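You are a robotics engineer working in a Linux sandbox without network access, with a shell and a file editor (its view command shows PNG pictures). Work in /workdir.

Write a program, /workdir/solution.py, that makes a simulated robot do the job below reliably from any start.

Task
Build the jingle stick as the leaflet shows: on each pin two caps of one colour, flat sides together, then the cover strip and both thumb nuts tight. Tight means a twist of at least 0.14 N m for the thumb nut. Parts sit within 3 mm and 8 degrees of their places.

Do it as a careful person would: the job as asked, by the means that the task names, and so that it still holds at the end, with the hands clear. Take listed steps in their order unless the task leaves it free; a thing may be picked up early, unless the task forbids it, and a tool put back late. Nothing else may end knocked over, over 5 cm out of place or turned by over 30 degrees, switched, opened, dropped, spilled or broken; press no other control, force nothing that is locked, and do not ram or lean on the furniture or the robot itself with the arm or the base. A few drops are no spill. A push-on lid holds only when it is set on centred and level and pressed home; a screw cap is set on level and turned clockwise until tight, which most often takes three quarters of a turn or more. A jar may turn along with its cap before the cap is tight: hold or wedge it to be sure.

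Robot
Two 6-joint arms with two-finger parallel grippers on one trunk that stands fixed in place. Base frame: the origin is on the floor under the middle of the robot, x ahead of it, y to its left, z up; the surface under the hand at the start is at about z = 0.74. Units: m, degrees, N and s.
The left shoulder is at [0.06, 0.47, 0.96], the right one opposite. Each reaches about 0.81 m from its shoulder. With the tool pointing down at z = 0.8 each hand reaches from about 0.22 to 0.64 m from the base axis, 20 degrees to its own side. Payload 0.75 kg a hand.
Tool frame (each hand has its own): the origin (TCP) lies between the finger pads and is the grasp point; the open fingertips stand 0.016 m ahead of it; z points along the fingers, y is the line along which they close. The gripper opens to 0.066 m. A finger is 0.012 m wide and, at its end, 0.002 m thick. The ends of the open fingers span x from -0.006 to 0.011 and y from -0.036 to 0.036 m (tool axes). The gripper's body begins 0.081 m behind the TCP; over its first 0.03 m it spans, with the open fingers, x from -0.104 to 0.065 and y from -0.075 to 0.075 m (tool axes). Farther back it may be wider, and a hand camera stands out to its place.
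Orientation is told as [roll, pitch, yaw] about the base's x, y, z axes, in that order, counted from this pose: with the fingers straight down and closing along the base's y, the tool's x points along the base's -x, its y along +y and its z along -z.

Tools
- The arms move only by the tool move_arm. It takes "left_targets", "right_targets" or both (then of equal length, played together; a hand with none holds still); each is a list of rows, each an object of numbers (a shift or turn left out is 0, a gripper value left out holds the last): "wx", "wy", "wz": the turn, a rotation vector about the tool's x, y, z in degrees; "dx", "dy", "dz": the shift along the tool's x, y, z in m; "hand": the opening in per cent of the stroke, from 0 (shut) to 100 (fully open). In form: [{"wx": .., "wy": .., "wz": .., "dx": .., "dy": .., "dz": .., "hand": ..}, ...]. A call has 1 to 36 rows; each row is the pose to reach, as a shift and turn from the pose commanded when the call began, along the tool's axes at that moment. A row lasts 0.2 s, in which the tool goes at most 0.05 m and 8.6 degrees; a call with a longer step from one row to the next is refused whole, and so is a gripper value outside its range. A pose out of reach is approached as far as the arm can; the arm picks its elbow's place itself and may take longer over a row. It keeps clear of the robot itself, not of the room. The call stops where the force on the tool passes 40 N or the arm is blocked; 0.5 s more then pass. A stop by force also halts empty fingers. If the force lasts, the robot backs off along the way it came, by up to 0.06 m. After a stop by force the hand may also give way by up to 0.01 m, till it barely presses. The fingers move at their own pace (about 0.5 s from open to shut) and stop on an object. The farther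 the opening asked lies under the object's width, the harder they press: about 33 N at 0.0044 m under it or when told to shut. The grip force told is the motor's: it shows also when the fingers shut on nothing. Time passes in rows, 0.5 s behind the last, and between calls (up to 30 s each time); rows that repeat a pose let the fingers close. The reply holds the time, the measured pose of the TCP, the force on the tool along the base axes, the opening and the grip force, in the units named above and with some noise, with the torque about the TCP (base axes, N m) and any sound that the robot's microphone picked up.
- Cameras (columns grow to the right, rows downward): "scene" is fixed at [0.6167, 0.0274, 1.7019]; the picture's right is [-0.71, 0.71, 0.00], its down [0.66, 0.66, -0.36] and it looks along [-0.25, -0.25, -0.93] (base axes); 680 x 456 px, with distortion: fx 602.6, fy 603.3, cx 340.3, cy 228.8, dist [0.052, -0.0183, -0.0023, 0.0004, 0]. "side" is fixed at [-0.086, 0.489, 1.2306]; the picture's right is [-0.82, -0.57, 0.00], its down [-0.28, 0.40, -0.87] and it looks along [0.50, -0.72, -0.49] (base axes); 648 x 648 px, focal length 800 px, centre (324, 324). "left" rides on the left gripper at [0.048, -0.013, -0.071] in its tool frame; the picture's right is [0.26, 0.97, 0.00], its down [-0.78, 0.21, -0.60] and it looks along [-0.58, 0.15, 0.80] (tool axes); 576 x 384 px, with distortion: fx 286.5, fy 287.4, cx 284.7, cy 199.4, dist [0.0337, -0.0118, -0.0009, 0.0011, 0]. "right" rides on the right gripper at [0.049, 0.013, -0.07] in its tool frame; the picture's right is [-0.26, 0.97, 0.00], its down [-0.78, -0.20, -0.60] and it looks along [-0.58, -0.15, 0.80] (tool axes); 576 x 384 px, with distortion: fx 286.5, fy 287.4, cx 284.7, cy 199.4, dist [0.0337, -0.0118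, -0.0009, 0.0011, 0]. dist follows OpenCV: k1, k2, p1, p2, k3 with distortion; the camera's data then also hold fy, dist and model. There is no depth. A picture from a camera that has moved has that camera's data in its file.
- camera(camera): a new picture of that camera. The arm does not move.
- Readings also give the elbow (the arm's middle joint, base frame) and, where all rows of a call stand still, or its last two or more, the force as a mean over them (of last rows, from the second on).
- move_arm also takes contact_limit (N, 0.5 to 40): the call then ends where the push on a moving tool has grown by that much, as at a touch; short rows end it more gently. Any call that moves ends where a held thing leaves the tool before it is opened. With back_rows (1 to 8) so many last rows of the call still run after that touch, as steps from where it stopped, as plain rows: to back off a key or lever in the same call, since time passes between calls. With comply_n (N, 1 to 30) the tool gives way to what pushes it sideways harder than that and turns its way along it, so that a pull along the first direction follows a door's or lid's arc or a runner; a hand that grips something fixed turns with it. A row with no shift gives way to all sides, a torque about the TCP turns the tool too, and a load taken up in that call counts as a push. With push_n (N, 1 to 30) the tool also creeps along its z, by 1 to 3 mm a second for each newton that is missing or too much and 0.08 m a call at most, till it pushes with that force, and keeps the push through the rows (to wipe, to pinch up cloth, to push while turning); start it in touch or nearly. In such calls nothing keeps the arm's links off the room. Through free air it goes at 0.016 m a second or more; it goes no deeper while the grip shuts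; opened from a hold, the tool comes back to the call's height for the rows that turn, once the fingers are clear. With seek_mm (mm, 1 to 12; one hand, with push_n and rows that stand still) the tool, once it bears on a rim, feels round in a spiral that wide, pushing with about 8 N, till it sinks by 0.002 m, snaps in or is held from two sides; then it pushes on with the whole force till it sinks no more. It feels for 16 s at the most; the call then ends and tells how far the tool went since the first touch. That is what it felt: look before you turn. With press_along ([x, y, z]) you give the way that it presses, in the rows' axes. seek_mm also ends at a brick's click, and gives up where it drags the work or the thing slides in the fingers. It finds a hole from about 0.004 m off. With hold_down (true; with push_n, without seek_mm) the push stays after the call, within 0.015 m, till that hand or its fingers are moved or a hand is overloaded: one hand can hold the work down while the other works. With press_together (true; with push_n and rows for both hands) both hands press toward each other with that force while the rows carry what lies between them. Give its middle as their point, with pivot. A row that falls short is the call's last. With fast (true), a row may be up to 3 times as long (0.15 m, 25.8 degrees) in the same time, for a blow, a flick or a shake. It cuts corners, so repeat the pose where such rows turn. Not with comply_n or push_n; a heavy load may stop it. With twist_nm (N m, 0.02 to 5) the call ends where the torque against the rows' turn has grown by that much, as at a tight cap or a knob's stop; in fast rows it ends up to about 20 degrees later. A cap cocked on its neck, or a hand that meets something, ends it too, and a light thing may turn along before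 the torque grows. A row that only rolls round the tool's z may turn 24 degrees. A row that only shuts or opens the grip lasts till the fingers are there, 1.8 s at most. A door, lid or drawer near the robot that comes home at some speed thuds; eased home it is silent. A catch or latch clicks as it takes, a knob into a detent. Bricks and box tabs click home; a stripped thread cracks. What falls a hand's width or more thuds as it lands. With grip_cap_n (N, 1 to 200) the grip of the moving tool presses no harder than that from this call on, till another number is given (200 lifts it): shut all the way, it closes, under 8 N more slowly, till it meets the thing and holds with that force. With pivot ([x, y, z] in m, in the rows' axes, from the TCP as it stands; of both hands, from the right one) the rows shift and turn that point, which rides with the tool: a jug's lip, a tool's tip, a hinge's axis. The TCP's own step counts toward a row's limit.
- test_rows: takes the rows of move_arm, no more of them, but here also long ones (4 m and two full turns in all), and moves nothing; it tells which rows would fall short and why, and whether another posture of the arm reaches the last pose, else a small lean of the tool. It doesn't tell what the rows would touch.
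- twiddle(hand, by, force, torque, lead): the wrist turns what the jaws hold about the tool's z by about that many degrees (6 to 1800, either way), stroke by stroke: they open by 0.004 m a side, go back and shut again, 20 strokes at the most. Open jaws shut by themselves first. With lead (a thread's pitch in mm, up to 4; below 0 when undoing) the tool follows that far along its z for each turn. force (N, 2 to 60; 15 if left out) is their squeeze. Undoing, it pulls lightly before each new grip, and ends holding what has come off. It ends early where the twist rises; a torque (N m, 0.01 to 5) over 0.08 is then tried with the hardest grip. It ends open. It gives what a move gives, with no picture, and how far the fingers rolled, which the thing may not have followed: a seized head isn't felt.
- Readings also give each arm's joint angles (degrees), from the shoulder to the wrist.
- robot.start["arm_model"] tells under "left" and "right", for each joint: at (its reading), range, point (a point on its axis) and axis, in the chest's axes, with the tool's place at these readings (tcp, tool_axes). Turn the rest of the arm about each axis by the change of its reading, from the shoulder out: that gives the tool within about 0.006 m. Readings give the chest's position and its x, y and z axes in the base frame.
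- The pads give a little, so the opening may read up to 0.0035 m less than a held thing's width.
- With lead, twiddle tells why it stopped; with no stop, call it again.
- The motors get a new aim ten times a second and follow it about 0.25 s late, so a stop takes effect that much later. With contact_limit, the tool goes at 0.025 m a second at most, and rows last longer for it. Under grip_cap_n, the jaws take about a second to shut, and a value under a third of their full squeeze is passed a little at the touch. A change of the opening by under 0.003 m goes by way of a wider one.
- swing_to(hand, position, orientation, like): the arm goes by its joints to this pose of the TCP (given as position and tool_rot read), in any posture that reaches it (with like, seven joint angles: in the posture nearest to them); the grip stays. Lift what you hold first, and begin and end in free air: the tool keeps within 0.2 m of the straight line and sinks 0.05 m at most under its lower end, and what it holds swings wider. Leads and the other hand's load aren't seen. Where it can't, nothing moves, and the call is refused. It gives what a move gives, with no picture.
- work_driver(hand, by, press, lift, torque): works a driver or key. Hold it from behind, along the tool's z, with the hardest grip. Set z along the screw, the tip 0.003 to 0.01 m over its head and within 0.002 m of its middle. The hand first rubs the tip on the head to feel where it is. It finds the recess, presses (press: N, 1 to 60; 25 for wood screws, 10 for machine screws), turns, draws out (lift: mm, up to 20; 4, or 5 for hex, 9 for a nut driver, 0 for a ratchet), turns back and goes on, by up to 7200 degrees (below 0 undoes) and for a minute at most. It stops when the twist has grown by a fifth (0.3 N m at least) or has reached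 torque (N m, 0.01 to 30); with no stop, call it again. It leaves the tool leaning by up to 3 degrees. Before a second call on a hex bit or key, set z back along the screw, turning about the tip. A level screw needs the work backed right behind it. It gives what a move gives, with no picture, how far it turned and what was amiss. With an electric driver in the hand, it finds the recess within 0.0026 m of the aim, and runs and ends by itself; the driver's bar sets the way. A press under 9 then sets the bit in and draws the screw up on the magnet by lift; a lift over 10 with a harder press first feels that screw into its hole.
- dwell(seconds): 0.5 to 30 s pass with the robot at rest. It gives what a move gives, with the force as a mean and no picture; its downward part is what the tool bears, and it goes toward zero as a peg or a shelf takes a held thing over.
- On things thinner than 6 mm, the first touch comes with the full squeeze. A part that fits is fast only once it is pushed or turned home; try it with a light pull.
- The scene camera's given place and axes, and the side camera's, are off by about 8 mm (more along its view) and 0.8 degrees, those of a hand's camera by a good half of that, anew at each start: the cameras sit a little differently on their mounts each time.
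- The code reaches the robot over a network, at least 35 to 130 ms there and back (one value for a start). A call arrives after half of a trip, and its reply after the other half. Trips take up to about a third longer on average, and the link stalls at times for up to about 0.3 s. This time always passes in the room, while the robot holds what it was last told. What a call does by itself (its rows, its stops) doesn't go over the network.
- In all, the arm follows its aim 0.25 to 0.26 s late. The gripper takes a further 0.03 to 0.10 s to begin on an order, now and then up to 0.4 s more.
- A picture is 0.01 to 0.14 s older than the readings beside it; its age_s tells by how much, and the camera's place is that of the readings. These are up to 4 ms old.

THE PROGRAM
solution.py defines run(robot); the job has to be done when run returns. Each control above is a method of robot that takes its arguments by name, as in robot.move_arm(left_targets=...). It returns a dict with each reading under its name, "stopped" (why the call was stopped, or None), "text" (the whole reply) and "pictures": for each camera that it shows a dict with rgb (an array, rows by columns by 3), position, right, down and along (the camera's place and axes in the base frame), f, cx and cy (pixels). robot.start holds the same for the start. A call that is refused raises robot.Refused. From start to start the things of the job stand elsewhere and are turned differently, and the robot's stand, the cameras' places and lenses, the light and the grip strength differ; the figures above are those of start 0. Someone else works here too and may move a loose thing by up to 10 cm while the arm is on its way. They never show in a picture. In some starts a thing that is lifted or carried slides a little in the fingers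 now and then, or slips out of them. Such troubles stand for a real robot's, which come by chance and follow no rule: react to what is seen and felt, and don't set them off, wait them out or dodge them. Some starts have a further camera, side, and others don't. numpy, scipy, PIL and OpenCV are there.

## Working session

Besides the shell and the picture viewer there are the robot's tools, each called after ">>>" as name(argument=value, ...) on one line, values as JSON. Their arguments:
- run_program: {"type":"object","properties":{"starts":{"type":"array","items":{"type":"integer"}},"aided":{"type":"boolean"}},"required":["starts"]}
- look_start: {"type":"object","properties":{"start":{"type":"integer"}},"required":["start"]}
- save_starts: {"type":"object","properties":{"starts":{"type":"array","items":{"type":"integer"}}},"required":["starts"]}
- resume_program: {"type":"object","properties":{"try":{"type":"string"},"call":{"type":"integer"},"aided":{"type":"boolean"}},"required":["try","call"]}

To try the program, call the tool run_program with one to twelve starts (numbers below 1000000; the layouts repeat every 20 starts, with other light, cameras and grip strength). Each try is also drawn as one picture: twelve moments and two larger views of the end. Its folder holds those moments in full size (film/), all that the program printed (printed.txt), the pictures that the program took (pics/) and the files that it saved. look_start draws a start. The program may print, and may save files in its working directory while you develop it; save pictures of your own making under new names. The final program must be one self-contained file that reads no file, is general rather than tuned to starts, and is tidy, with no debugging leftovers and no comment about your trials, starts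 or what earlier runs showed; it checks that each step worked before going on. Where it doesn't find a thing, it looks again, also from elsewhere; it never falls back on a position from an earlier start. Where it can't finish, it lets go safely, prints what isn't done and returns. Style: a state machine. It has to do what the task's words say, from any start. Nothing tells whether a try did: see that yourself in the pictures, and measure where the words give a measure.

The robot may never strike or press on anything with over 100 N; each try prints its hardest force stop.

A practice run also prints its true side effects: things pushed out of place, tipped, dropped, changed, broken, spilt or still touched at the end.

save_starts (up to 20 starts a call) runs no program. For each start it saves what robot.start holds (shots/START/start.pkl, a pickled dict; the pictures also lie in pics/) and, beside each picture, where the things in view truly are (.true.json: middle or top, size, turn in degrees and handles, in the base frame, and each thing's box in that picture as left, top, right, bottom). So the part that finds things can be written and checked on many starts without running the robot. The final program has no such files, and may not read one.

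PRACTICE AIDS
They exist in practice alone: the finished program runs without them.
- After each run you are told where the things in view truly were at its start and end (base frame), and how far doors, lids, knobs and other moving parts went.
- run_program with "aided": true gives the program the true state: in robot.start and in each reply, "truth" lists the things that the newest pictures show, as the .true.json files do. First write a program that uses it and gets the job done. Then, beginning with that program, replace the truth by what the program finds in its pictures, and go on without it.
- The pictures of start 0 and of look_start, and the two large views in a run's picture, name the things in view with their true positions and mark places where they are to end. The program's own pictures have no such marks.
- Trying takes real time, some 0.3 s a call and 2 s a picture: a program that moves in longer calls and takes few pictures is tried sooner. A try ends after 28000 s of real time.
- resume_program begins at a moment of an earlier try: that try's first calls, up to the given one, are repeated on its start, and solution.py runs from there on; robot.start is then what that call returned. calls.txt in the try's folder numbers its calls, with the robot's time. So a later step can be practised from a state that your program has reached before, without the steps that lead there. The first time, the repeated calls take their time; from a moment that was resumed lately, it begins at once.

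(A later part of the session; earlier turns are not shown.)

```bash
cd /workdir && cat src/50_world.py src/55_plan.py
```

```text
# ----------------------------------------------------------------------------------------------------------------------
# What lies where
# ----------------------------------------------------------------------------------------------------------------------

FLIP = Pose(np.zeros(3), turn([np.pi, 0.0, 0.0]))


def spun(angle):
    return Pose(np.zeros(3), yawed(angle))


def palm_up(held):
    """The pose of a part in a hand, told with its z axis on the side of the palm."""
    return held if held.R[2, 2] <= 0 else held @ FLIP


def levelled(pose):
    axis = pose.R[:, 2] * np.sign(pose.R[2, 2])
    return Pose(pose.p, turn(unit(np.cross(axis, UP)) * pose.lean) @ pose.R)


class Part:
    """A loose part. While it is lost or in a hand, its pose is where it last lay. views are close pictures of it there."""

    WIDTHS = {"cap": 0.0305, "nut": 0.0196, "strip": 0.021, "paddle": 0.0405}

    def __init__(self, kind, colour=None):
        self.kind, self.colour = kind, colour
        self.round = kind in ("cap", "nut")
        self.width = self.WIDTHS[kind]
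        self.opening = self.width + 0.018
        self.pose, self.lost, self.seat, self.offset = None, True, None, None
        self.views = []

    def __str__(self):
        return f"{self.colour} cap" if self.colour else self.kind

    def suits(self, seat):
        return (self.kind, self.colour) == (seat.kind, seat.colour)

    @property
    def flat_up(self):
        return self.pose.R[2, 2] > 0

    def hull(self, pose, margin=0.0):
        """Points on the rims of the part, top and bottom."""
        if self.round:
            radii, height = ((CAP_FLAT, CAP_RIM), CAP_HEIGHT) if self.kind == "cap" else ((NUT_RADIUS,) * 2, NUT_HEIGHT)
            rims = [circle(radius + margin, s * UP * (height / 2 + margin), 16)[0] for radius, s in zip(radii, (1, -1))]
            return pose.at(np.concatenate(rims))
        if self.kind == "strip":
            (end, half), start, top = STRIP_HALF, -STRIP_HALF[0], STRIP_HEIGHT
        else:
            start, end, half, top = HEAD_END, HANDLE_END, HEAD_HALF, PADDLE_TOP
        return pose.at([[x, s * (half + margin), z] for x in np.linspace(start - margin, end + margin, 16)
                        for s in (1, -1) for z in (-margin, top + margin)])

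    def outlines(self, pose, view):
        if self.kind == "cap":
            return cap_outlines(pose, view, self.colour)
        return {"nut": nut_outlines, "strip": strip_outlines, "paddle": paddle_outlines}[self.kind](pose, view)

    def columns(self, pose):
        """Upright cylinders (x, y, radius, top) that hold the part."""
        if self.round:
            radius = CAP_RIM if self.kind == "cap" else NUT_RADIUS + 0.001
            return np.array([[*pose.p[:2], radius, self.hull(pose)[:, 2].max()]])
        if self.kind == "strip":
            posts = [(x, STRIP_HALF[1], STRIP_HEIGHT) for x in np.linspace(-0.114, 0.114, 30)]
        else:
            posts = [(x, HEAD_HALF, PADDLE_TOP) for x in np.linspace(-0.108, 0.11, 20)]
            posts += [(x, 0.0145, PADDLE_TOP) for x in np.linspace(0.12, 0.226, 12)]
            posts += [(x, 0.0012, PIN_TOP) for x in PIN_X.values()]
            posts += [(x, radius, top) for x in STUD_X for radius, top in ((0.008, POST_TOP), (0.002, STUD_TOP))]
        posts = np.array(posts)
        tops = pose.at(posts * [1, 0, 1])
        return np.column_stack([tops[:, :2], posts[:, 1], tops[:, 2]])


class Seat:
    """A place on the paddle, and the part that sits there. entry is how far above it a part meets its pin or stud."""

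    def __init__(self, name, kind, x, z, entry, colour=None, flat_up=True):
        self.name, self.kind, self.colour, self.flat_up = name, kind, colour, flat_up
        self.place, self.entry = np.array([x, 0.0, z]), entry
        self.part, self.tight = None, False


def leaflet_steps():
    def cap(colour, lower):
        z, sheet = PADDLE_TOP + CAP_HEIGHT * (0.5 if lower else 1.5), PADDLE_TOP + CAP_HEIGHT - lower * MM
        return Seat(f"the {'lower' if lower else 'upper'} {colour} cap", "cap", PIN_X[colour], z, PIN_TOP - sheet, colour, lower)

    caps = [cap("blue", True), cap("blue", False)] + [cap(c, lower) for lower in (True, False) for c in COLOURS[1:]]
    z = NUT_HOME + NUT_TRAVEL
    nuts = [Seat(f"the thumb nut at the {end}", "nut", x, z, STUD_TOP + NUT_HEIGHT / 2 - z)
            for end, x in zip(("head", "handle"), STUD_X)]
    return caps + [Seat("the cover strip", "strip", 0.0, POST_TOP, STUD_TOP - POST_TOP)] + nuts


def find_board(views):
    """The pose of the mat's middle, x pointing away from the robot, or None."""
    pitch = 0.004
    xs, ys = np.meshgrid(np.arange(0.1, 0.72, pitch), np.arange(-0.8, 0.8, pitch), indexing="ij")
    ground = np.stack([xs, ys, np.full_like(xs, MAT_Z)], -1)
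    grey, count = np.zeros(xs.shape), np.zeros(xs.shape)
    for view in views:
        uv = view.pixels(ground)
        shown = sample(view.free, uv) * (view.pose.local(ground)[..., 2] > 0.05) * (xs > PLATFORM_X)
        grey += shown * sample((2 * view.score("mat") * ramp(view.bright, 35, 55) - 1).astype(np.float32), uv)
        count += shown
    votes = (grey / np.maximum(count, 1)).astype(np.float32)
    size = tuple(int(round(2 * half / pitch)) for half in BOARD_HALF[::-1])
    best = None
    for degrees in np.arange(-15, 15.1, 0.75):
        warp = cv2.getRotationMatrix2D((xs.shape[1] / 2, xs.shape[0] / 2), degrees, 1.0)
        inner = cv2.boxFilter(cv2.warpAffine(votes, warp, xs.shape[::-1]), -1, size, borderType=cv2.BORDER_CONSTANT)
        _, value, _, at = cv2.minMaxLoc(inner)
        if best is None or value > best[0]:
            best = value, degrees, cv2.invertAffineTransform(warp) @ [at[0] - 0.5, at[1] - 0.5, 1]
    value, degrees, (column, row) = best
    return Pose([0.1 + row * pitch, -0.8 + column * pitch, MAT_Z], yawed(-np.radians(degrees))) if value > 0.2 else None


def glimpses(view, part):
    """Places where a patch in the picture may be a round part like this one."""
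    low, high = (0.017, 0.052) if part.kind == "cap" else (0.0075, 0.036)
    for outline, _ in view.blobs(part.colour or "brass"):
        middle, long, broad = footprint(view, outline, MAT_Z + 0.007)
        if low < broad and 1.5 * low < long < high and length(middle - view.pose.p) < 0.6:
            if view.around(outline, view.free, 1.0).mean() > 0.7 and on_work_surface(view, outline):
                yield middle


def paddle_guesses(view):
    """Poses that would put the paddle's handle or two of its dots where the picture shows such patches."""
    for outline, _ in view.blobs("red"):
        points = view.on_level(cv2.convexHull(outline)[:, 0], MAT_Z + 0.008)
        centre, sides, degrees = cv2.minAreaRect((points[:, :2] / MM).astype(np.float32))
        if 95 < max(sides) < 140 and 20 < min(sides) < 50:
            for yaw in np.radians(degrees + 90 * (sides[1] > sides[0]) + np.array([0, 180])):
                yield Pose(np.r_[np.array(centre) * MM, MAT_Z] - heading(yaw) * (NECK + HANDLE_END) / 2, yawed(yaw))
    dots = [(PIN_X[kind[:-4]], view.on_level(uv, z)) for kind, uv, z, _ in find_marks(view) if kind.endswith(" dot")]
    for (x, a), (next_x, b) in zip(dots, dots[1:]):
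        if next_x > x and abs(length(b - a) - (next_x - x)) < 0.005:
            yaw = np.arctan2(*(b - a)[1::-1])
            yield Pose(a - heading(yaw) * x - UP * PADDLE_TOP, yawed(yaw))


def strip_guesses(view):
    """Poses that would put two neighbouring holes of the strip where the picture shows dark spots."""
    spots = [view.on_level(uv, MAT_Z + PEDESTAL + STRIP_HEIGHT) for uv, _ in strip_holes(view)]
    pairs = [(a, b) for i, a in enumerate(spots) for b in spots[:i] if 0.037 < length(b - a) < 0.05]
    for a, b in sorted(pairs, key=lambda pair: length(pair[0] - view.pose.p))[:3]:
        yaw = np.arctan2(*(b - a)[1::-1])
        for x in (-0.087, -0.044, 0.0, 0.044, 0.087):
            yield Pose((a + b) / 2 - heading(yaw) * x - UP * STRIP_HEIGHT, yawed(yaw))


def showing(views, points, count):
    """The views that show most of the points, the nearest first."""
    scores = [view.sees(points).mean() ** 3 / length(view.pose.p - points.mean(0)) for view in views]
    return [views[i] for i in np.argsort(scores)[::-1][:count] if views[i].sees(points).mean() > 0.45]


def hand_points(width):
    """Points on the fingers and on the gripper's body, in tool axes."""
    points = []
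    for d in (0, 4, 8, 13, 19, 27, 37, 50):
        for x in np.linspace(-2 - 0.36 * d, 8.5 + 0.21 * d, 3):
            points += [[x, s * (width / MM / 2 + y), 16 - d] for y in (0, 2.3 + 0.42 * d) for s in (1, -1)]
    points += [[x, y, z] for x in (-104, -20, 65) for y in (-75, 0, 75) for z in (-81, -150)]
    points += [[x, y, -60] for x in (35, 72) for y in (-35, 35)]
    return np.array(points) * MM


class Bench:
    """What is known of the things on the table, and the room that they leave."""

    def __init__(self):
        self.paddle, self.strip = Part("paddle"), Part("strip")
        self.loose = [Part("cap", colour) for colour in COLOURS for _ in range(2)]
        self.loose += [self.strip, Part("nut"), Part("nut")]
        self.seats = leaflet_steps()
        self.board, self.fixtures = None, []

    # Seats

    def seat_pose(self, seat):
        return self.paddle.pose @ Pose(seat.place)

    def sits(self, seat, pose):
        """Whether a part with this pose is in the seat."""
        miss = self.seat_pose(seat).local(pose.p)
        if seat.kind == "strip":
            ends = self.seat_pose(seat).local(pose.at([[x, 0, 0] for x in STUD_X]))
            return np.abs(np.abs(ends) - [STUD_X[1], 0, 0]).max() < 0.0035
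        if seat.kind == "nut":
            return length(miss[:2]) < 0.005 and abs(miss[2] + 0.001) < 0.007
        return (pose.R[2, 2] > 0) == seat.flat_up and length(miss[:2]) < 0.0032 and abs(miss[2]) < 0.003 and pose.lean < 0.2

    def fill(self, seat, part, pose):
        seat.part, part.seat, part.lost = part, seat, False
        part.offset = levelled(self.paddle.pose.inverse() @ pose)
        play = (part.offset.p - seat.place)[:2] * 0.6
        part.offset.p[:2] = seat.place[:2] + play * min(1.0, MM / (length(play) + 1e-9))
        part.offset.p[2] = part.offset.p[2] if part.kind == "nut" else seat.place[2]
        part.pose = self.paddle.pose @ part.offset

    @staticmethod
    def empty(seat):
        seat.part.seat, seat.part.lost = None, True
        seat.part, seat.tight = None, False

    def put(self, part, pose):
        """Notes where a part is; what sits on the paddle goes along with it."""
        part.pose, part.lost = pose, False
        if part is self.paddle:
            for seat in self.seats:
                if seat.part:
                    seat.part.pose = pose @ seat.part.offset

    # Finding and measuring

    def outlines(self, part):
        """The outlines of a part that can be told from what is round it, as a function of its pose and a view."""
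        if part is self.paddle:
            return self.assembly_outlines
        twins = [twin.hull(twin.pose, 0.0003) for twin in self.lookalikes(part)]
        return lambda pose, view: [outline.behind(twins, pose, view) for outline in part.outlines(pose, view)]

    def assembly_outlines(self, pose, view):
        """What shows of the paddle, and the silhouettes of the parts that sit on it."""
        places = {part: pose @ part.offset if part.seat else part.pose for part in self.loose if not part.lost}
        hulls = {part: part.hull(place, 0.0008 if part.seat else 0.0025) for part, place in places.items()}
        found = [outline.behind(hulls.values(), pose, view) for outline in self.paddle.outlines(pose, view)]
        for rider in (seat.part for seat in self.seats if seat.part and not (seat.colour and self.strip.seat)):
            others = [hull for part, hull in hulls.items()
                      if part in self.lookalikes(rider) or hull[:, 2].max() > hulls[rider][:, 2].max() + MM]
            edges = rider.outlines(places[rider], view)
            for edge in edges[:1] + edges[3:]:
                found.append(edge.behind(others, places[rider], view).riding(rider.offset, 1.2 * MM))
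        bare = [seat for seat in self.seats if seat.kind == "nut" and self.strip.seat and not seat.part]
        nuts = [hull for part, hull in hulls.items() if part.kind == "nut"]
        return found + [stud_outline(pose, view, seat.place[0]).behind(nuts, pose, view) for seat in bare]

    def lookalikes(self, part):
        """The other round parts of about this one's colour whose places are known."""
        return [other for other in self.loose if part.round and other.round and other is not part and not other.lost
                and (other.colour or "yellow") == (part.colour or "yellow")]

    def believable(self, part, fit):
        """Whether a fit meets the edges in the pictures, and leaves other parts their room."""
        apart = [fit.pose.p - other.pose.p for other in self.lookalikes(part)]
        clash = any(length(gap[:2]) < 0.016 and abs(gap[2]) < 0.0035 for gap in apart)
        return fit.support() > (0.55 if part.round else 0.45) and not clash and (part.round or fit.weakest() > 0.2)

    def fit_round(self, part, place, views):
        """The best fit of a round part near a place, trying each way that it may lie."""
        def best_of(axes, spread):
            return min((Fit(self.outlines(part), Pose(place, frame_along(axis)), views, spread, 0.005) for axis in axes),
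                       key=lambda fit: fit.cost)

        lean = 0.05 if part.kind == "cap" else 0.015
        best = best_of([UP, -UP] if part.kind == "cap" else [UP], (0.006, 0.006, 0.006, lean, lean, 0))
        if best.support() < 0.93 or best.pose.lean > 2 * lean:
            tilts = (0.6, 1.57) if part.kind == "nut" else (0.4, 2.74)
            axes = [turn(tilt * heading(a)) @ UP for tilt in tilts for a in np.arange(0, 6.2, np.pi / 3)]
            other = best_of(axes, (0.006, 0.006, 0.006, 0.3, 0.3, 0.3))
            best = other if other.cost < 0.8 * best.cost and other.pose.lean > 0.33 * (part.kind == "nut") else best
        return best

    def fit_long(self, part, guess, views, search):
        """The fit of the strip or the paddle; it is taken to lie level unless that fits badly."""
        height = 0.0005 if part is self.paddle else 0.004
        level = levelled(Pose(np.r_[guess.p[:2], MAT_Z] if part is self.paddle else guess.p, guess.R))
        best = Fit(self.outlines(part), level, views, (search, search, height, 0.002, 0.002, 0.1), search)
        if best.support() < 0.75:
            other = Fit(self.outlines(part), guess, views, (search, search, 0.006, 0.1, 0.05, 0.1), search)
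            best = other if other.cost < 0.7 * best.cost else best
        return best

    def note_fit(self, part, fit):
        askew = fit.pose.lean > (0.1 if part.round else 0.02)
        self.put(part, fit.pose if askew else levelled(fit.pose))

    def identify(self, part, views):
< truncated lines 288-307 >
...and not any(length(fit.pose.p - guess.p) < 0.01 for fit in fits):
                        fits.append(self.fit_long(part, guess, chosen, 0.012))
        best = max((fit for fit in fits if self.believable(part, fit)), key=lambda fit: sum(map(sum, fit.met)), default=None)
        if best:
            self.note_fit(part, best)
            note("found", part, part.pose.p, part.pose.R[:, 2], np.degrees(part.pose.yaw), best.support())
        return not part.lost

    def measure(self, part, views):
        """Brings a part's pose up to date from views of where it is thought to be."""
        if part.round:
            fit = self.fit_round(part, part.pose.p, views)
        else:
            fit = self.fit_long(part, part.pose, views, 0.006)
        note("measure", part, fit.pose.p, "moved", (fit.pose.p - part.pose.p) / MM, np.degrees(fit.pose.yaw - part.pose.yaw) * (not part.round), "lean", np.degrees(fit.pose.lean), fit.met[-1], fit.shown[-1], fit.error[:2] / MM)
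        if not self.believable(part, fit):
            part.lost, part.views = True, []
            raise Setback(f"the {part} is not where it was")
        self.note_fit(part, fit)

    def note_pedestals(self):
        """The caps and the strip are served on pedestals, which stay when they are gone."""
        for part in self.loose:
            if not part.lost and part.kind == "cap":
                self.fixtures.append([*part.pose.p[:2], 0.014, MAT_Z + PEDESTAL])
        if not self.strip.lost:
            self.fixtures += [[*self.strip.pose.at([x, y, 0])[:2], 0.008, MAT_Z + PEDESTAL]
                              for x in (-0.087, 0.087) for y in (-0.016, 0.0, 0.016)]

    # Room

    def columns(self, spare=None):
        """Upright cylinders that hold everything but the part spare and what sits on it."""
        parts = [part for part in [self.paddle] + self.loose
                 if not part.lost and part is not spare and not (part.seat and spare is self.paddle)]
        return np.concatenate([np.reshape(self.fixtures, (-1, 4))] + [part.columns(part.pose) for part in parts])

    def surroundings(self, part, pose):
        """The columns round a part that lies at pose: those no higher than its underside, and the others."""
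        columns = self.columns(part)
        low = columns[:, 3] < part.hull(pose)[:, 2].min() + 0.0025
        return columns[low], columns[~low]

    def inside_board(self, points):
        """How far within the board's edges the points are."""
        return (BOARD_HALF - np.abs(self.board.local(points)[:, :2])).min(1)

    def ground(self, points):
        return np.where(self.inside_board(points) > -0.004, MAT_Z, TABLE_Z)

    def headroom(self, points, columns, margin):
        """How high the points stay over the ground, and over the columns that come within margin of them."""
        beside = np.linalg.norm(points[:, None, :2] - columns[:, :2], axis=2) < columns[:, 2] + margin
        tops = np.where(beside, columns[:, 3], 0.0).max(1, initial=0.0)
        return float((points[:, 2] - np.maximum(tops, self.ground(points))).min())

    @staticmethod
    def clearance(points, columns):
        """How far the points stay from the columns and from the robot's platform."""
        apart = np.linalg.norm(points[:, None, :2] - columns[:, :2], axis=2) - columns[:, 2]
        platform = np.maximum(points[:, 0] - PLATFORM_X, points[:, 2] - PLATFORM_TOP).min() - 0.012
        return float(np.maximum(apart, points[:, 2:] - columns[:, 3]).min(initial=platform))

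    def elbow_room(self, points):
        """How far the points stay from the room behind and beside the board in which the leaflet and other things stand."""
        x, y, z = self.board.local(points).T
        return min(np.maximum.reduce([0.17 + 0.5 * z - x, np.abs(y) - 0.32, z - 0.28]).min(),
                   np.maximum.reduce([0.05 - x, 0.38 - np.abs(y), z - 0.045]).min())


# ----------------------------------------------------------------------------------------------------------------------
# Planning: which arm grips a part, and how
# ----------------------------------------------------------------------------------------------------------------------

def shortfall(value, wanted, scale):
    return max(0.0, wanted - value) / scale


def tool_yaw(tool):
    return float(np.arctan2(-tool.R[0, 1], tool.R[1, 1]))


class Grip:
    """A way to take a part: the arm, its tool's heading and lean, and what it costs."""

    def __init__(self, arm, yaw, tilt, cost):
        self.arm, self.yaw, self.tilt, self.cost = arm, yaw, tilt, cost


class Planner:
    PAD = np.array([0.0025, 0.0, 0.0118])
    TILTS = np.radians([0, 8, 16, 22, 28, 34])
    SPINS = np.radians(np.arange(-180, 180, 15))
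    STEEPEST = np.radians(35)
    MEETING = np.array([0.4, 0.0, MAT_Z + 0.2])
    AWKWARD = 2.9

    def __init__(self, bench, arms):
        self.bench, self.arms = bench, arms

    def strain(self, arm, tool, width, columns, margin):
        """The cost of a tool pose: a twisted wrist, a stretched arm, little room. It is infinite if the pose won't do."""
        across = wrapped(tool_yaw(tool) - arm.bearing(tool.p))
        slack = min(arm.slack(tool), arm.slack(tool.shifted(0.04 * UP)))
        if abs(across) > np.radians(140) or slack < margin or angle_between(tool.R[:, 2], -UP) > self.STEEPEST + 0.03:
            return np.inf
        points = tool.at(hand_points(width))
        room = self.bench.clearance(points, columns)
        if room < -0.003:
            return np.inf
        return (0.3 * across ** 2 + shortfall(slack, 0.06, 0.03) + shortfall(room, 0.005, 0.002)
                + shortfall(self.bench.elbow_room(points), 0.005, 0.02))

    def easiest(self, arm, tools, width, columns, margin):
        """The cheapest of the tool poses that the arm can take up, as (cost, pose), or None."""
        costs = [self.strain(arm, tool, width, columns, margin) for tool in tools]
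        return next(((costs[k], tools[k]) for k in np.argsort(costs)[:5] if costs[k] < np.inf
                     and all(arm.posture(tools[k].shifted(height * UP)) is not None for height in (0.0, 0.045))), None)

    @staticmethod
    def grip_line(part, pose):
        """The heading that the tool must keep to, one way or the other; None for a round part that lies flat."""
        if not part.round:
            return pose.yaw
        return float(np.arctan2(pose.R[1, 2], pose.R[0, 2])) if pose.lean > 0.12 else None

    @staticmethod
    def rise(part, flat_up):
        """How far above its middle a round part is gripped."""
        return 0.0015 if part.kind == "nut" else -0.0025 if flat_up else 0.001

    def grasp(self, part, pose, yaw, tilt, along=None):
        """The tool pose that grips a part lying at pose, heading about yaw, with the fingertips clear of what is below."""
        line = self.grip_line(part, pose)
        if line is not None:
            yaw = line + np.pi * np.round(wrapped(yaw - line) / np.pi)
        if part.round:
            spot = pose.p + UP * (self.rise(part, pose.R[2, 2] > 0) if line is None else 0.0)
        elif part.kind == "strip":
            spot = pose.at(UP * STRIP_HEIGHT / 2)
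        else:
            spot = pose.at([0.035 if along is None else along, 0.0, 0.007])
        R = tool_attitude(yaw, tilt)
        tool = Pose(spot - R @ self.PAD, R)
        below = self.bench.surroundings(part, pose)[0]
        tips = tool.at(np.concatenate([hand_points(width)[:12] for width in (part.width, part.opening)]))
        return tool.shifted(UP * shortfall(self.bench.headroom(tips, below, 0.0), 0.0009, 1.0))

    def grips(self, arm, part, pose):
        """Ways for an arm to take a part lying at pose, the most upright first."""
        line, columns = self.grip_line(part, pose), self.bench.surroundings(part, pose)[1]
        if line is None:
            choices = [(self.SPINS, tilt) for tilt in self.TILTS]
        else:
            tilts = sorted({*self.TILTS, *-self.TILTS}, key=abs)
            choices = [([yaw], tilt) for tilt in tilts for yaw in (line, line + np.pi)]
        for yaws, tilt in choices:
            if arm.slack(self.grasp(part, pose, arm.bearing(pose.p) if line is None else yaws[0], tilt)) > 0:
                best = self.easiest(arm, [self.grasp(part, pose, yaw, tilt) for yaw in yaws], part.opening, columns, 0.008)
                if best:
                    yield Grip(arm, tool_yaw(best[1]), tilt, best[0] + 3 * abs(tilt))

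    def stance(self, arm, part, held, target, margin=0.0):
        """The easiest tool pose that puts a part, held like this, at target or a pose as good, as (cost, pose), or None."""
        spins = self.SPINS if part.round else (0.0, np.pi) if part.kind == "strip" else (0.0,)
        tools = [target @ spun(spin) @ held.inverse() for spin in spins]
        return self.easiest(arm, tools, part.width + 0.008, self.bench.surroundings(part, target)[1], margin)

    @staticmethod
    def righting(held, spare=0.0):
        """The turn, in tool axes, that brings a held part's axis to within spare of the hand's."""
        return turn(unit(np.cross(held.R[:, 2], -UP)) * max(0.0, angle_between(held.R[:, 2], -UP) - spare))

    def tippable(self, held):
        """How a part would be held if it leaned in the hand no more than the hand can make up for."""
        return Pose(held.p, self.righting(held, self.STEEPEST) @ held.R)

    def route(self, part, pose, target, tipping=False):
        """The best grip that brings a part from pose to target, or None. With tipping it may be let go aslant."""
        options = []
        for arm in self.arms:
            if length((target.p - arm.chain.shoulder)[:2]) > 0.72:
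                continue
            for grip in self.grips(arm, part, pose):
                if options and 3 * abs(grip.tilt) > min(option.cost for option in options):
                    break
                held = palm_up(self.grasp(part, pose, grip.yaw, grip.tilt).inverse() @ pose)
                lean = angle_between(held.R[:, 2], -UP)
                stance = self.stance(arm, part, self.tippable(held) if tipping else held, target, 0.012)
                if stance:
                    grip.cost += stance[0] + 2 * lean + 12 * shortfall(self.STEEPEST, lean, 1.0)
                    options.append(grip)
        return min(options, key=lambda option: option.cost, default=None)

    # Passing a part from hand to hand, with the tools level and facing each other

    def offer(self, arm, held):
        """The tool pose in which an arm holds a round part out to the other."""
        R = turn([-arm.sign * np.pi / 2, 0.0, 0.0]) @ HAND_DOWN @ self.righting(held)
        return Pose(self.MEETING - R @ held.p, R)

    def reception(self, arm, part, pose):
        """The tool pose that grips an offered part, with the fingers crosswise to those that hold it."""
        R = turn([-arm.sign * np.pi / 2, 0.0, 0.0]) @ yawed(arm.sign * np.pi / 2) @ HAND_DOWN
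        return Pose(pose.p - R @ (self.PAD + UP * self.rise(part, pose.R[:, 2] @ R[:, 2] < 0)), R)

    # Places on the mat

    def spots(self, part, pitch):
        """Poses in which a part would lie free on the mat, with the room round it: (room, pose)."""
        board, columns = self.bench.board, self.bench.columns(part)
        own = part.columns(Pose(np.zeros(3)))
        own = own[::2] if len(own) > 1 else own
        if part.round:
            yaws, z = [0.0], part.hull(Pose(np.zeros(3)))[:, 2].max()
        else:
            lengthwise = board.yaw + np.pi / 2 + np.pi * np.round(wrapped(part.pose.yaw - board.yaw - np.pi / 2) / np.pi)
            yaws, z = lengthwise + np.radians([0, -7, 7, -14, 14]), 0.0
        for x in np.arange(-0.12, 0.121, pitch):
            for y in np.arange(-0.32, 0.321, 0.02):
                for yaw in yaws:
                    pose = Pose(board.at([x, y, z]), yawed(yaw))
                    centres = pose.at(own[:, :3] * [1, 1, 0])
                    borne = own[:, 0] < NECK
                    if (self.bench.inside_board(centres) - own[:, 2])[borne].min() > 0.004:
                        apart = np.linalg.norm(centres[:, None, :2] - columns[:, :2], axis=2) - columns[:, 2]
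                        yield (apart - own[:, 2:3]).min(initial=1.0), pose

    def turners(self, paddle):
        """For each stud of a paddle with this pose, the arm that turns its nut, and the least slack that they have."""
        studs = paddle.at([[x, 0, NUT_HOME + 0.013] for x in STUD_X])
        arms = self.arms if studs[0, 1] > studs[1, 1] else self.arms[::-1]
        return arms, min(arm.slack(Pose(stud, HAND_DOWN)) for arm, stud in zip(arms, studs))

    def workable(self):
        """Whether the paddle lies flat, and so that one hand can hold it while the other turns a nut, either way round."""
        paddle = self.bench.paddle.pose
        return paddle.lean < 0.02 and self.turners(paddle)[1] > 0.012

    def paddle_move(self):
        """The grip and the target of a move that makes the paddle workable, or None."""
        paddle, options = self.bench.paddle, []
        for room, pose in self.spots(paddle, 0.01):
            slack = self.turners(pose)[1]
            if room > 0.008 and slack > 0.02:
                edge = self.bench.inside_board(pose.at([[x, 0, 0] for x in STUD_X])).min()
                cost = (shortfall(room, 0.03, 0.008) + shortfall(slack, 0.06, 0.02) + shortfall(edge, 0.04, 0.01)
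                        + 4 * length(pose.p - paddle.pose.p) + abs(np.cos(pose.yaw - self.bench.board.yaw)))
                options.append((cost, pose))
        for _, pose in sorted(options, key=lambda option: option[0])[:25]:
            grip = self.route(paddle, paddle.pose, pose)
            if grip:
                return grip, pose
        return None

    def staging(self, part, arms, near):
        """Free places on the mat for a part, the handiest first: within easy reach of the arms, and close to near."""
        def cost(room, pose):
            slack = min(arm.slack(Pose(pose.p, HAND_DOWN)) for arm in arms)
            return (shortfall(room, 0.04, 0.01) + shortfall(slack, 0.04, 0.02) + 3 * length(pose.p - near)
                    + shortfall(self.bench.inside_board(pose.p[None])[0], 0.05, 0.01))

        spots = [spot for spot in self.spots(part, 0.02) if spot[0] > 0.012]
        return [pose for _, pose in sorted(spots, key=lambda spot: cost(*spot))]

    def detour(self, part, target, most):
        """The grip and the place of a move after which a part lies flat and costs less than most to take to target."""
        arms = [min(self.arms, key=lambda arm: length(pose.p - arm.chain.shoulder)) for pose in (part.pose, target)]
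        for spot in self.staging(part, arms, part.pose.p)[:12]:
            grip = self.route(part, part.pose, spot, tipping=True)
            onward = grip and self.route(part, spot if part.flat_up else spot @ FLIP, target)
            if onward and onward.cost < most:
                return grip, spot
        return None
```

```bash
cd /workdir && cat src/20_view.py src/35_fit.py
```

```text
# ----------------------------------------------------------------------------------------------------------------------
# The things of the job (sizes in m; heights of parts from their own underside)
# ----------------------------------------------------------------------------------------------------------------------

TABLE_Z = 0.74
MAT_Z = TABLE_Z + 0.009
BOARD_HALF = np.array([0.15, 0.36])
PEDESTAL = 0.008
PLATFORM_X, PLATFORM_TOP = 0.185, 0.83

COLOURS = ("blue", "yellow", "green", "red")
PIN_X = dict(zip(COLOURS, (-0.066, -0.022, 0.022, 0.066)))
STUD_X = (-0.108, 0.108)
PADDLE_TOP, POST_TOP, PIN_TOP, STUD_TOP = 0.013, 0.0305, 0.035, 0.045
HEAD_HALF, HEAD_END, NECK, HANDLE_END = 0.0206, -0.1255, 0.1283, 0.240
DOT_RADIUS, CORNER = 0.0077, 0.006

CAP_HEIGHT, CAP_RIM, CAP_FLAT, CAP_HOLE = 0.006, 0.016, 0.013, 0.003
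STRIP_HALF, STRIP_HEIGHT, STUD_HOLE, PIN_HOLE = np.array([0.1238, 0.0109]), 0.0065, 0.0029, 0.0022
NUT_RADIUS, NUT_HEIGHT, NUT_HOLE = 0.010, 0.0095, 0.0028
NUT_HOME, NUT_TRAVEL, PITCH = 0.0428, 0.004, 0.0007

TIP_Z = 0.016
STROKE = 0.066


# ----------------------------------------------------------------------------------------------------------------------
# Pictures
# ----------------------------------------------------------------------------------------------------------------------

def ramp(value, low, high):
    return np.clip((value - low) / (high - low), 0, 1)


# How much a pixel looks like a material, from its log colour ratios u (red to green) and v (blue to green) beside the mat's.
MATERIALS = {
    "red": lambda u, v: ramp(u + 1.2 * np.minimum(v, 0), 0.15, 0.5),
    "green": lambda u, v: ramp(-u, 0.05, 0.35) * ramp(-v + 0.1 * u, 0.0, 0.12),
    "blue": lambda u, v: ramp(v, 0.08, 0.3) * ramp(-u, -0.1, 0.05),
    "yellow": lambda u, v: ramp(-v - 1.1 * u, 0.1, 0.45) * ramp(u, -0.1, 0.0),
    "brass": lambda u, v: ramp(-v - 1.1 * u, 0.08, 0.3) * ramp(u, -0.1, 0.0),
    "wood": lambda u, v: ramp(u - v, 0.2, 0.42) * ramp(-v - 1.1 * u, 0.3, 0.15) * ramp(u + v, 0.45, 0.3),
    "steel": lambda u, v: ramp(u - v, 0.5, 0.15),
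    "mat": lambda u, v: ramp(np.hypot(u, v), 0.11, 0.05),
}


def mat_colour(rgb):
    """The colour cast of the grey mat: the commonest near-neutral colour of middling brightness."""
    logs = np.log(cv2.GaussianBlur(rgb.astype(np.float32), (0, 0), 2.0)[::3, ::3].reshape(-1, 3) + 8)
    u, v, level = logs[:, 0] - logs[:, 1], logs[:, 2] - logs[:, 1], logs.mean(1)
    neutral = (np.abs(u + 0.04) < 0.2) & (np.abs(v + 0.06) < 0.25) & (level > np.log(60))
    if neutral.sum() < 50:
        return np.ones(3)
    counts, us, vs = np.histogram2d(u[neutral], v[neutral], 50, [[-0.3, 0.2], [-0.35, 0.25]])
    counts = ndimage.gaussian_filter(counts, 1.2)
    peaks = (counts == ndimage.maximum_filter(counts, 7)) & (counts > 0.12 * counts.max())
    i, j = np.argwhere(peaks)[0]
    near = neutral & (np.abs(u - us[i]) < 0.035) & (np.abs(v - vs[j]) < 0.045)
    return np.exp([np.median(u[near]), 0.0, np.median(v[near])])


def finger_edges(width):
    """Points on the straight edges of both fingers, the edges' directions and a point inside each, in tool axes."""
    points, along, inside = [], [], []
    for s in (1, -1):
        y = width / 2 / MM
        for d in np.linspace(3, 26, 8):
            points.append([8.07 + 0.21 * d, s * (y + 2.27 + 0.42 * d), 16 - d])
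            along.append([0.21, s * 0.42, -1])
            inside.append([4 + 0.21 * d, s * y, 16 - d])
        for x in np.linspace(0.5, 5.5, 5):
            points.append([x, s * y, 16])
            along.append([1, 0, 0])
            inside.append([x, s * (y + 3), 12])
        for d in np.linspace(3, 55, 10):
            points.append([-1.71 - 0.36 * d, s * (y + 0.1 * d), 16 - d])
            along.append([-0.36, s * 0.1, -1])
            inside.append([0.3 - 0.36 * d, s * (y + 4 + 0.1 * d), 16 - d])
    return np.array(points) * MM, unit(along), np.array(inside) * MM


def finger_outlines(width):
    """For each finger, a polygon in tool axes that covers it as its own hand's camera sees it."""
    shape = np.array([[-30, 8, -62], [-16, 4, -24], [-1.7, 0, 16], [8.1, 0, 16], [8.1, 2.3, 16], [17.5, 21, -29],
                      [22, 33, -34], [22, 60, -36], [-10, 60, -62]]) * MM
    return [(shape + [0, width / 2, 0]) * [1, s, 1] for s in (1, -1)]


class View:
    """A picture with its colours beside the mat's, and the place it was taken from."""

    def __init__(self, picture, cast, arm=None):
        self.lens = Lens(picture)
        self.pose = camera_pose(picture)
        self.rgb = (cv2.GaussianBlur(picture["rgb"].astype(np.float32), (0, 0), 0.7) + 8) / cast.astype(np.float32)
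        logs = np.log(self.rgb)
        self.u, self.v = logs[..., 0] - logs[..., 1], logs[..., 2] - logs[..., 1]
        self.bright = self.rgb.mean(-1)
        self.level = np.log(self.bright)
        self.scores = {}
        self.glare = ramp(self.rgb[..., 1] - 8, 232, 248)
        self.free = np.ones(self.u.shape, np.float32)
        self.arm = arm
        if arm:
            self.q = arm.chain.joints(self.pose @ arm.nominal_mount.inverse(), arm.q)[0]
            self.width = arm.width
            self.refresh()

    def refresh(self):
        """Takes over the arm's newest calibration."""
        self.tool = self.arm.true_pose(self.q)
        self.pose = self.tool @ self.arm.mount
        self.free[:] = 1
        for outline in finger_outlines(self.width):
            dense = np.concatenate([np.linspace(a, b, 6) for a, b in zip(outline, np.roll(outline, -1, 0))])
            polygon = np.round(self.pixels(self.tool.at(dense))).astype(np.int32)
            cv2.fillPoly(self.free, [polygon], 0)
        self.free[[0, 1, -2, -1]] = 0
        self.free[:, [0, 1, -2, -1]] = 0

    def hide(self, points):
        """Leaves out of later measurements what lies behind a thing."""
        hull = cv2.convexHull(np.round(self.pixels(points)).astype(np.int32))
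        cv2.fillPoly(self.free, [hull], 0)

    def score(self, material):
        if material not in self.scores:
            lit = ramp(self.bright, 16, 26)
            score = np.maximum(MATERIALS[material](self.u, self.v) * lit, self.glare * (material == "brass"))
            self.scores[material] = score.astype(np.float32)
        return self.scores[material]

    def pixels(self, points):
        return self.lens.pixels(self.pose.local(points))

    def on_level(self, uv, z):
        rays = self.lens.rays(uv) @ self.pose.R.T
        return self.pose.p + rays * ((z - self.pose.p[2]) / np.minimum(rays[..., 2:], -1e-3))

    def scale(self, point):
        """Pixels per metre at a point."""
        return self.lens.f[0] / max(self.pose.local(point)[2], 0.01)

    def sees(self, points):
        points = np.atleast_2d(points)
        return (sample(self.free, self.pixels(points)[None])[0] > 0.99) & (self.pose.local(points)[:, 2] > 0.03)

    def normals(self, points, along, inside):
        """Where outline points fall in the picture, and the outline's outward direction there."""
        uv = self.pixels(points)
        tangent = unit(self.pixels(points + 1e-4 * along) - uv)
        normal = tangent[:, ::-1] * [1, -1]
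        return uv, normal * np.where(((uv - self.pixels(inside)) * normal).sum(1) < 0, -1, 1)[:, None]

    def edges(self, uv, normal, score, reach, least):
        """How far along each normal the score falls off, and whether it clearly does so. Without a score, the points
        ring a hole, and whatever differs from the colour round it counts as inside."""
        t = np.arange(-np.ceil(reach) - 4, np.ceil(reach) + 4.1, 0.5)
        places = uv[:, None] + normal[:, None] * t[:, None]
        colours = sample(self.rgb, places)
        if score is None:
            logs = np.log(colours)
            logs -= np.median(logs[:, -5:].reshape(-1, 3), axis=0)
            level = logs.mean(2)
            profile = np.minimum(np.abs(level) + 1.5 * np.linalg.norm(logs - level[..., None], axis=2), 0.7)
        else:
            profile = sample(score, places)
        rows = np.arange(len(uv))[:, None]
        fall = profile[:, 4:-12] - profile[:, 12:-4]
        k = (fall * (1 - 0.4 * (t[8:-8] / (reach + 0.5)) ** 2)).argmax(1)[:, None] + 8
        found = fall[rows, k - 8][:, 0] > least
        window = colours[rows, k + np.arange(-6, 7)]
        change, beyond = window[:, :3].mean(1) - window[:, -3:].mean(1), unit(window[:, -3:].mean(1))
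        change -= 0.7 * (change * beyond).sum(1, keepdims=True) * beyond
        slope = np.maximum(((window[:, :-2] - window[:, 2:]) * change[:, None]).sum(2), 0)
        weight = np.maximum(slope - 0.5 * slope.max(1, keepdims=True), 0) + 1e-9
        offset = t[k[:, 0]] + weight @ np.arange(-2.5, 2.6, 0.5) / weight.sum(1)
        found &= sample(self.free, places)[rows, k + np.array([-4, 0, 6])].min(1) > 0.99
        return offset, found

    def blobs(self, material, level=0.5):
        """Patches of a material: outline, outlines of their holes."""
        mask = (self.score(material) > level).astype(np.uint8)
        mask = cv2.morphologyEx(mask, cv2.MORPH_OPEN, np.ones((2, 2), np.uint8), anchor=(0, 0))
        mask = np.roll(mask, (1, 1), (0, 1))
        outlines, tree = cv2.findContours(mask, cv2.RETR_CCOMP, cv2.CHAIN_APPROX_NONE)
        for i, outline in enumerate(outlines):
            if tree[0, i, 3] < 0 and len(outline) >= 12:
                yield outline, [hole for j, hole in enumerate(outlines) if tree[0, j, 3] == i]

    def around(self, outline, image, gap=4.0):
        """The image's values on a ring just outside an outline."""
        points = outline[:, 0].astype(float)
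        return sample(image, (points + gap * unit(points - points.mean(0)))[None])[0]


# ----------------------------------------------------------------------------------------------------------------------
# Measuring a part: its outline is laid onto the edges in the pictures
# ----------------------------------------------------------------------------------------------------------------------

class Outline:
    """Points of a part's edges, in its own axes, with the picture whose values fall off across them."""

    def __init__(self, points, along, inside, score, rough=0.0, least=0.35):
        self.points, self.along, self.inside = points, along, inside
        self.score, self.least, self.hidden = score, least, np.zeros(len(points), bool)
        self.rough = np.broadcast_to(rough, len(points))

    def behind(self, hulls, pose, view):
        """Leaves out the points that fall on other things, which are given by points on their rims."""
        uv = view.pixels(pose.at(self.points))
        for hull in hulls:
            corners = cv2.convexHull(view.pixels(hull).astype(np.float32))[:, 0]
            sides, spans = np.roll(corners, -1, 0) - corners, uv[:, None] - corners
            self.hidden |= (sides[:, 0] * spans[..., 1] > sides[:, 1] * spans[..., 0]).all(1)
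        return self

    def riding(self, offset, play):
        """The outline as one of the thing that its part rides on."""
        self.points, self.inside, self.along = offset.at(self.points), offset.at(self.inside), self.along @ offset.R.T
        self.rough = self.rough + play
        return self


def circle(radius, centre, count):
    """Points of a level circle and its directions there."""
    angles = np.arange(count) * 2 * np.pi / count
    out = np.column_stack([np.cos(angles), np.sin(angles), np.zeros(count)])
    return centre + radius * out, np.cross(UP, out)


def disc_edge(radius, centre, count, score, least=0.35):
    points, along = circle(radius, centre, count)
    return Outline(points, along, np.tile(centre, (count, 1)), score, least=least)


def round_edge(pose, view, rings, count, score):
    """The silhouette of a round part made of rings (radius, height, roughness)."""
    circles = [circle(radius, UP * z, count) for radius, z, _ in rings]
    points, along = (np.concatenate(part) for part in zip(*circles))
    keep = cv2.convexHull(view.pixels(pose.at(points)).astype(np.float32), returnPoints=False)[:, 0]
    rough = np.repeat([ring[2] for ring in rings], count)
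    return Outline(points[keep], along[keep], points[keep] * [0, 0, 1], score, rough[keep])


def slab_edge(pose, view, sides, height, score, pitch=0.004):
    """The silhouette of a slab along sides ((x, y), (x, y)) that run anticlockwise round it."""
    points, along = [], []
    for a, b in np.array(sides):
        count = int(length(b - a) / pitch) + 2
        points.append(np.linspace(a, b, count))
        along.append(np.tile(unit(b - a), (count, 1)))
    points, along = (np.pad(np.concatenate(part), ((0, 0), (0, 1))) for part in (points, along))
    outward = np.cross(along, UP)
    eye = pose.local(view.pose.p)
    facing = ((eye - points) * outward).sum(1) > 0
    points[:, 2] = np.where(facing == (eye[2] > 0), 0.0, height)
    return Outline(points, along, points - 0.003 * outward, score)


def mirrored(*sides):
    """Sides on the -y flank of a slab, and their twins on the other flank."""
    return list(sides) + [((b[0], -b[1]), (a[0], -a[1])) for a, b in sides]


def cap_outlines(pose, view, colour):
    """A cap's z axis points out of its flat side."""
    rings = [(0.0152, -CAP_HEIGHT / 2, 0.6 * MM), (0.0133, 0.0018, 0.2 * MM)]
    return [round_edge(pose, view, rings, 63, view.score(colour)),
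            disc_edge(CAP_HOLE, UP * 0.0028, 20, -strength(view, colour), 0.15)]


def nut_outlines(pose, view):
    """The knurled side mirrors what is round it, so the far rim shows less well than the near one."""
    eye = unit(pose.local(view.pose.p))
    rings = [(NUT_RADIUS, s * NUT_HEIGHT / 2, (0.15 if s * eye[2] > -0.45 else 0.6) * MM) for s in (1, -1)]
    hole = disc_edge(NUT_HOLE, UP * np.sign(eye[2]) * NUT_HEIGHT / 2, 16, None, 0.2)
    hole.hidden |= abs(eye[2]) < 0.45
    return [round_edge(pose, view, rings, 40, view.score("brass")), hole]


def strip_outlines(pose, view):
    (x, y), top = STRIP_HALF, STRIP_HEIGHT * (pose.local(view.pose.p)[2] > 0)
    sides = mirrored(((0.003 - x, -y), (x - 0.003, -y))) + [((s * x, -s * 0.008), (s * x, s * 0.008)) for s in (1, -1)]
    holes = [(at, STUD_HOLE) for at in STUD_X] + [(at, PIN_HOLE) for at in PIN_X.values()]
    dark_wood = view.score("wood") - view.score("mat") - 1.6 * view.level
    return [slab_edge(pose, view, sides, STRIP_HEIGHT, dark_wood, 0.006),
            *(disc_edge(radius, np.array([at, 0, top]), 12, None, 0.2) for at, radius in holes)]


def stud_outline(pose, view, x):
    """The tip of a stud that stands out of the strip."""
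    rings = [(0.0025, -0.007, 0.0), (0.0025, -0.0013, 0.0), (0.0017, 0.0, 0.0)]
    tip = Pose([x, 0.0, STUD_TOP])
    edge = round_edge(pose @ tip, view, rings, 28, view.score("steel"))
    edge.hidden |= edge.points[:, 2] < -0.005
    return edge.riding(tip, 0.0)


def paddle_outlines(pose, view):
    """The paddle's x axis runs from the middle of the pins to the handle."""
    head = mirrored(((-0.114, -HEAD_HALF), (0.118, -HEAD_HALF))) + [((HEAD_END, 0.011), (HEAD_END, -0.011))]
    for x, angles in ((HEAD_END + CORNER, (195, 225, 255)), (NECK - CORNER, (285, 315, 345))):
        arc = [x, CORNER - HEAD_HALF] + CORNER * np.array([heading(angle)[:2] for angle in np.radians(angles)])
        head += mirrored(*zip(arc, arc[1:]))
    neck = np.linspace([NECK, -0.0095, PADDLE_TOP], [NECK, 0.0095, PADDLE_TOP], 8)
    handle = mirrored(((0.14, -0.0123), (0.222, -0.0145)), ((0.2335, -0.0125), (0.2385, -0.0065)))
    rings = (0.009, PADDLE_TOP), (0.009, POST_TOP), (0.003, STUD_TOP)
    posts = [pose.at(np.concatenate([circle(radius, [x, 0, z], 12)[0] for radius, z in rings])) for x in STUD_X]
    found = [slab_edge(pose, view, head, PADDLE_TOP, (view.score("wood") - view.score("mat")) / 1.5),
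             slab_edge(pose, view, handle, PADDLE_TOP, view.score("red")),
             Outline(neck, np.tile([0.0, 1.0, 0.0], (8, 1)), neck + [0.003, 0, 0], view.score("red")),
             *(disc_edge(DOT_RADIUS, np.array([x, 0, PADDLE_TOP]), 20, view.score(colour)) for colour, x in PIN_X.items())]
    return [outline.behind(posts, pose, view) for outline in found]


class Fit:
    """A part's pose as fitted to pictures, with how well each of its outlines was met."""

    def __init__(self, outlines, guess, views, spread, search=0.004, frames=None):
        """spread: how far guess may be off, in its shifts and turns. frames: per view, the frame that guess is in."""
        self.pose = guess
        frames = frames or [Pose(np.zeros(3))] * len(views)
        blurs = len(outlines(frames[0] @ guess, views[0]))
        x, spread = np.zeros(6 + blurs), np.r_[spread, np.full(blurs, 0.45)]
        for reach in [search] + [r for r in (0.008, 0.004, 0.002, 0.0012, 0.001) if r < search or r == 0.001]:
            edges = [self.edges(outlines, frame, view, reach) for frame, view in zip(frames, views)]

            def misses(x):
                pose = guess.nudged(x[:6])
                return [((view.pixels((frame @ pose).at(e["points"])) - e["edge"]) * e["normal"]).sum(1)
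                        + x[6:][e["part"]] for frame, view, e in zip(frames, views, edges)]

            def residuals(x):
                return np.concatenate([(m / e["noise"])[e["found"]] for m, e in zip(misses(x), edges)])

            x, covariance = solve(residuals, x, spread, 3)
            self.pose = guess.nudged(x[:6])
        self.error = np.sqrt(np.diag(covariance))[:6]
        self.cost = float(np.sum((x / np.maximum(spread, 1e-9)) ** 2))
        self.met, self.shown = [], []
        for miss, e in zip(misses(x), edges):
            ratio = np.where(e["found"], np.abs(miss) / e["noise"], 3.0)
            self.cost += float(np.where(e["shown"], np.minimum(ratio, 3.0) ** 2, 2.0).sum())
            self.met.append(np.bincount(e["part"], (ratio < 2.5) & e["shown"]))
            self.shown.append(np.bincount(e["part"], e["shown"]))
            e["miss"] = miss
        self.sightings = edges

    def edges(self, outlines, frame, view, reach):
        pose = frame @ self.pose
        parts = []
        for index, outline in enumerate(outlines(pose, view)):
            points = pose.at(outline.points)
            scale = view.lens.f[0] / np.maximum(view.pose.local(points)[:, 2], 0.05)
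            uv, normal = view.normals(points, outline.along @ pose.R.T, pose.at(outline.inside))
            shown = view.sees(points) & ~outline.hidden
            pixels = float(np.clip(reach * np.median(scale[shown] if shown.any() else scale), 1.5, 30))
            offset, found = view.edges(uv, normal, outline.score, pixels, outline.least)
            noise = np.hypot(np.hypot(0.4, outline.rough * scale), (reach > 0.001) * pixels / 6)
            parts.append(dict(points=outline.points, edge=uv + normal * offset[:, None], normal=normal, noise=noise,
                              found=found & shown, shown=shown, part=np.full(len(uv), index)))
        return {key: np.concatenate([part[key] for part in parts]) for key in parts[0]}

    def support(self, part=None):
        """The share of an outline's visible points (or of all) that lie on an edge, in the view where it is least."""
        pick = slice(None) if part is None else slice(part, part + 1)
        return min(met[pick].sum() / max(shown[pick].sum(), 20) for met, shown in zip(self.met, self.shown))

    def weakest(self):
        """The support of the worst outline that shows well."""
        met, shown = np.sum(self.met, 0), np.sum(self.shown, 0)
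        return float(np.min(met[shown >= 12] / shown[shown >= 12], initial=1.0))
```

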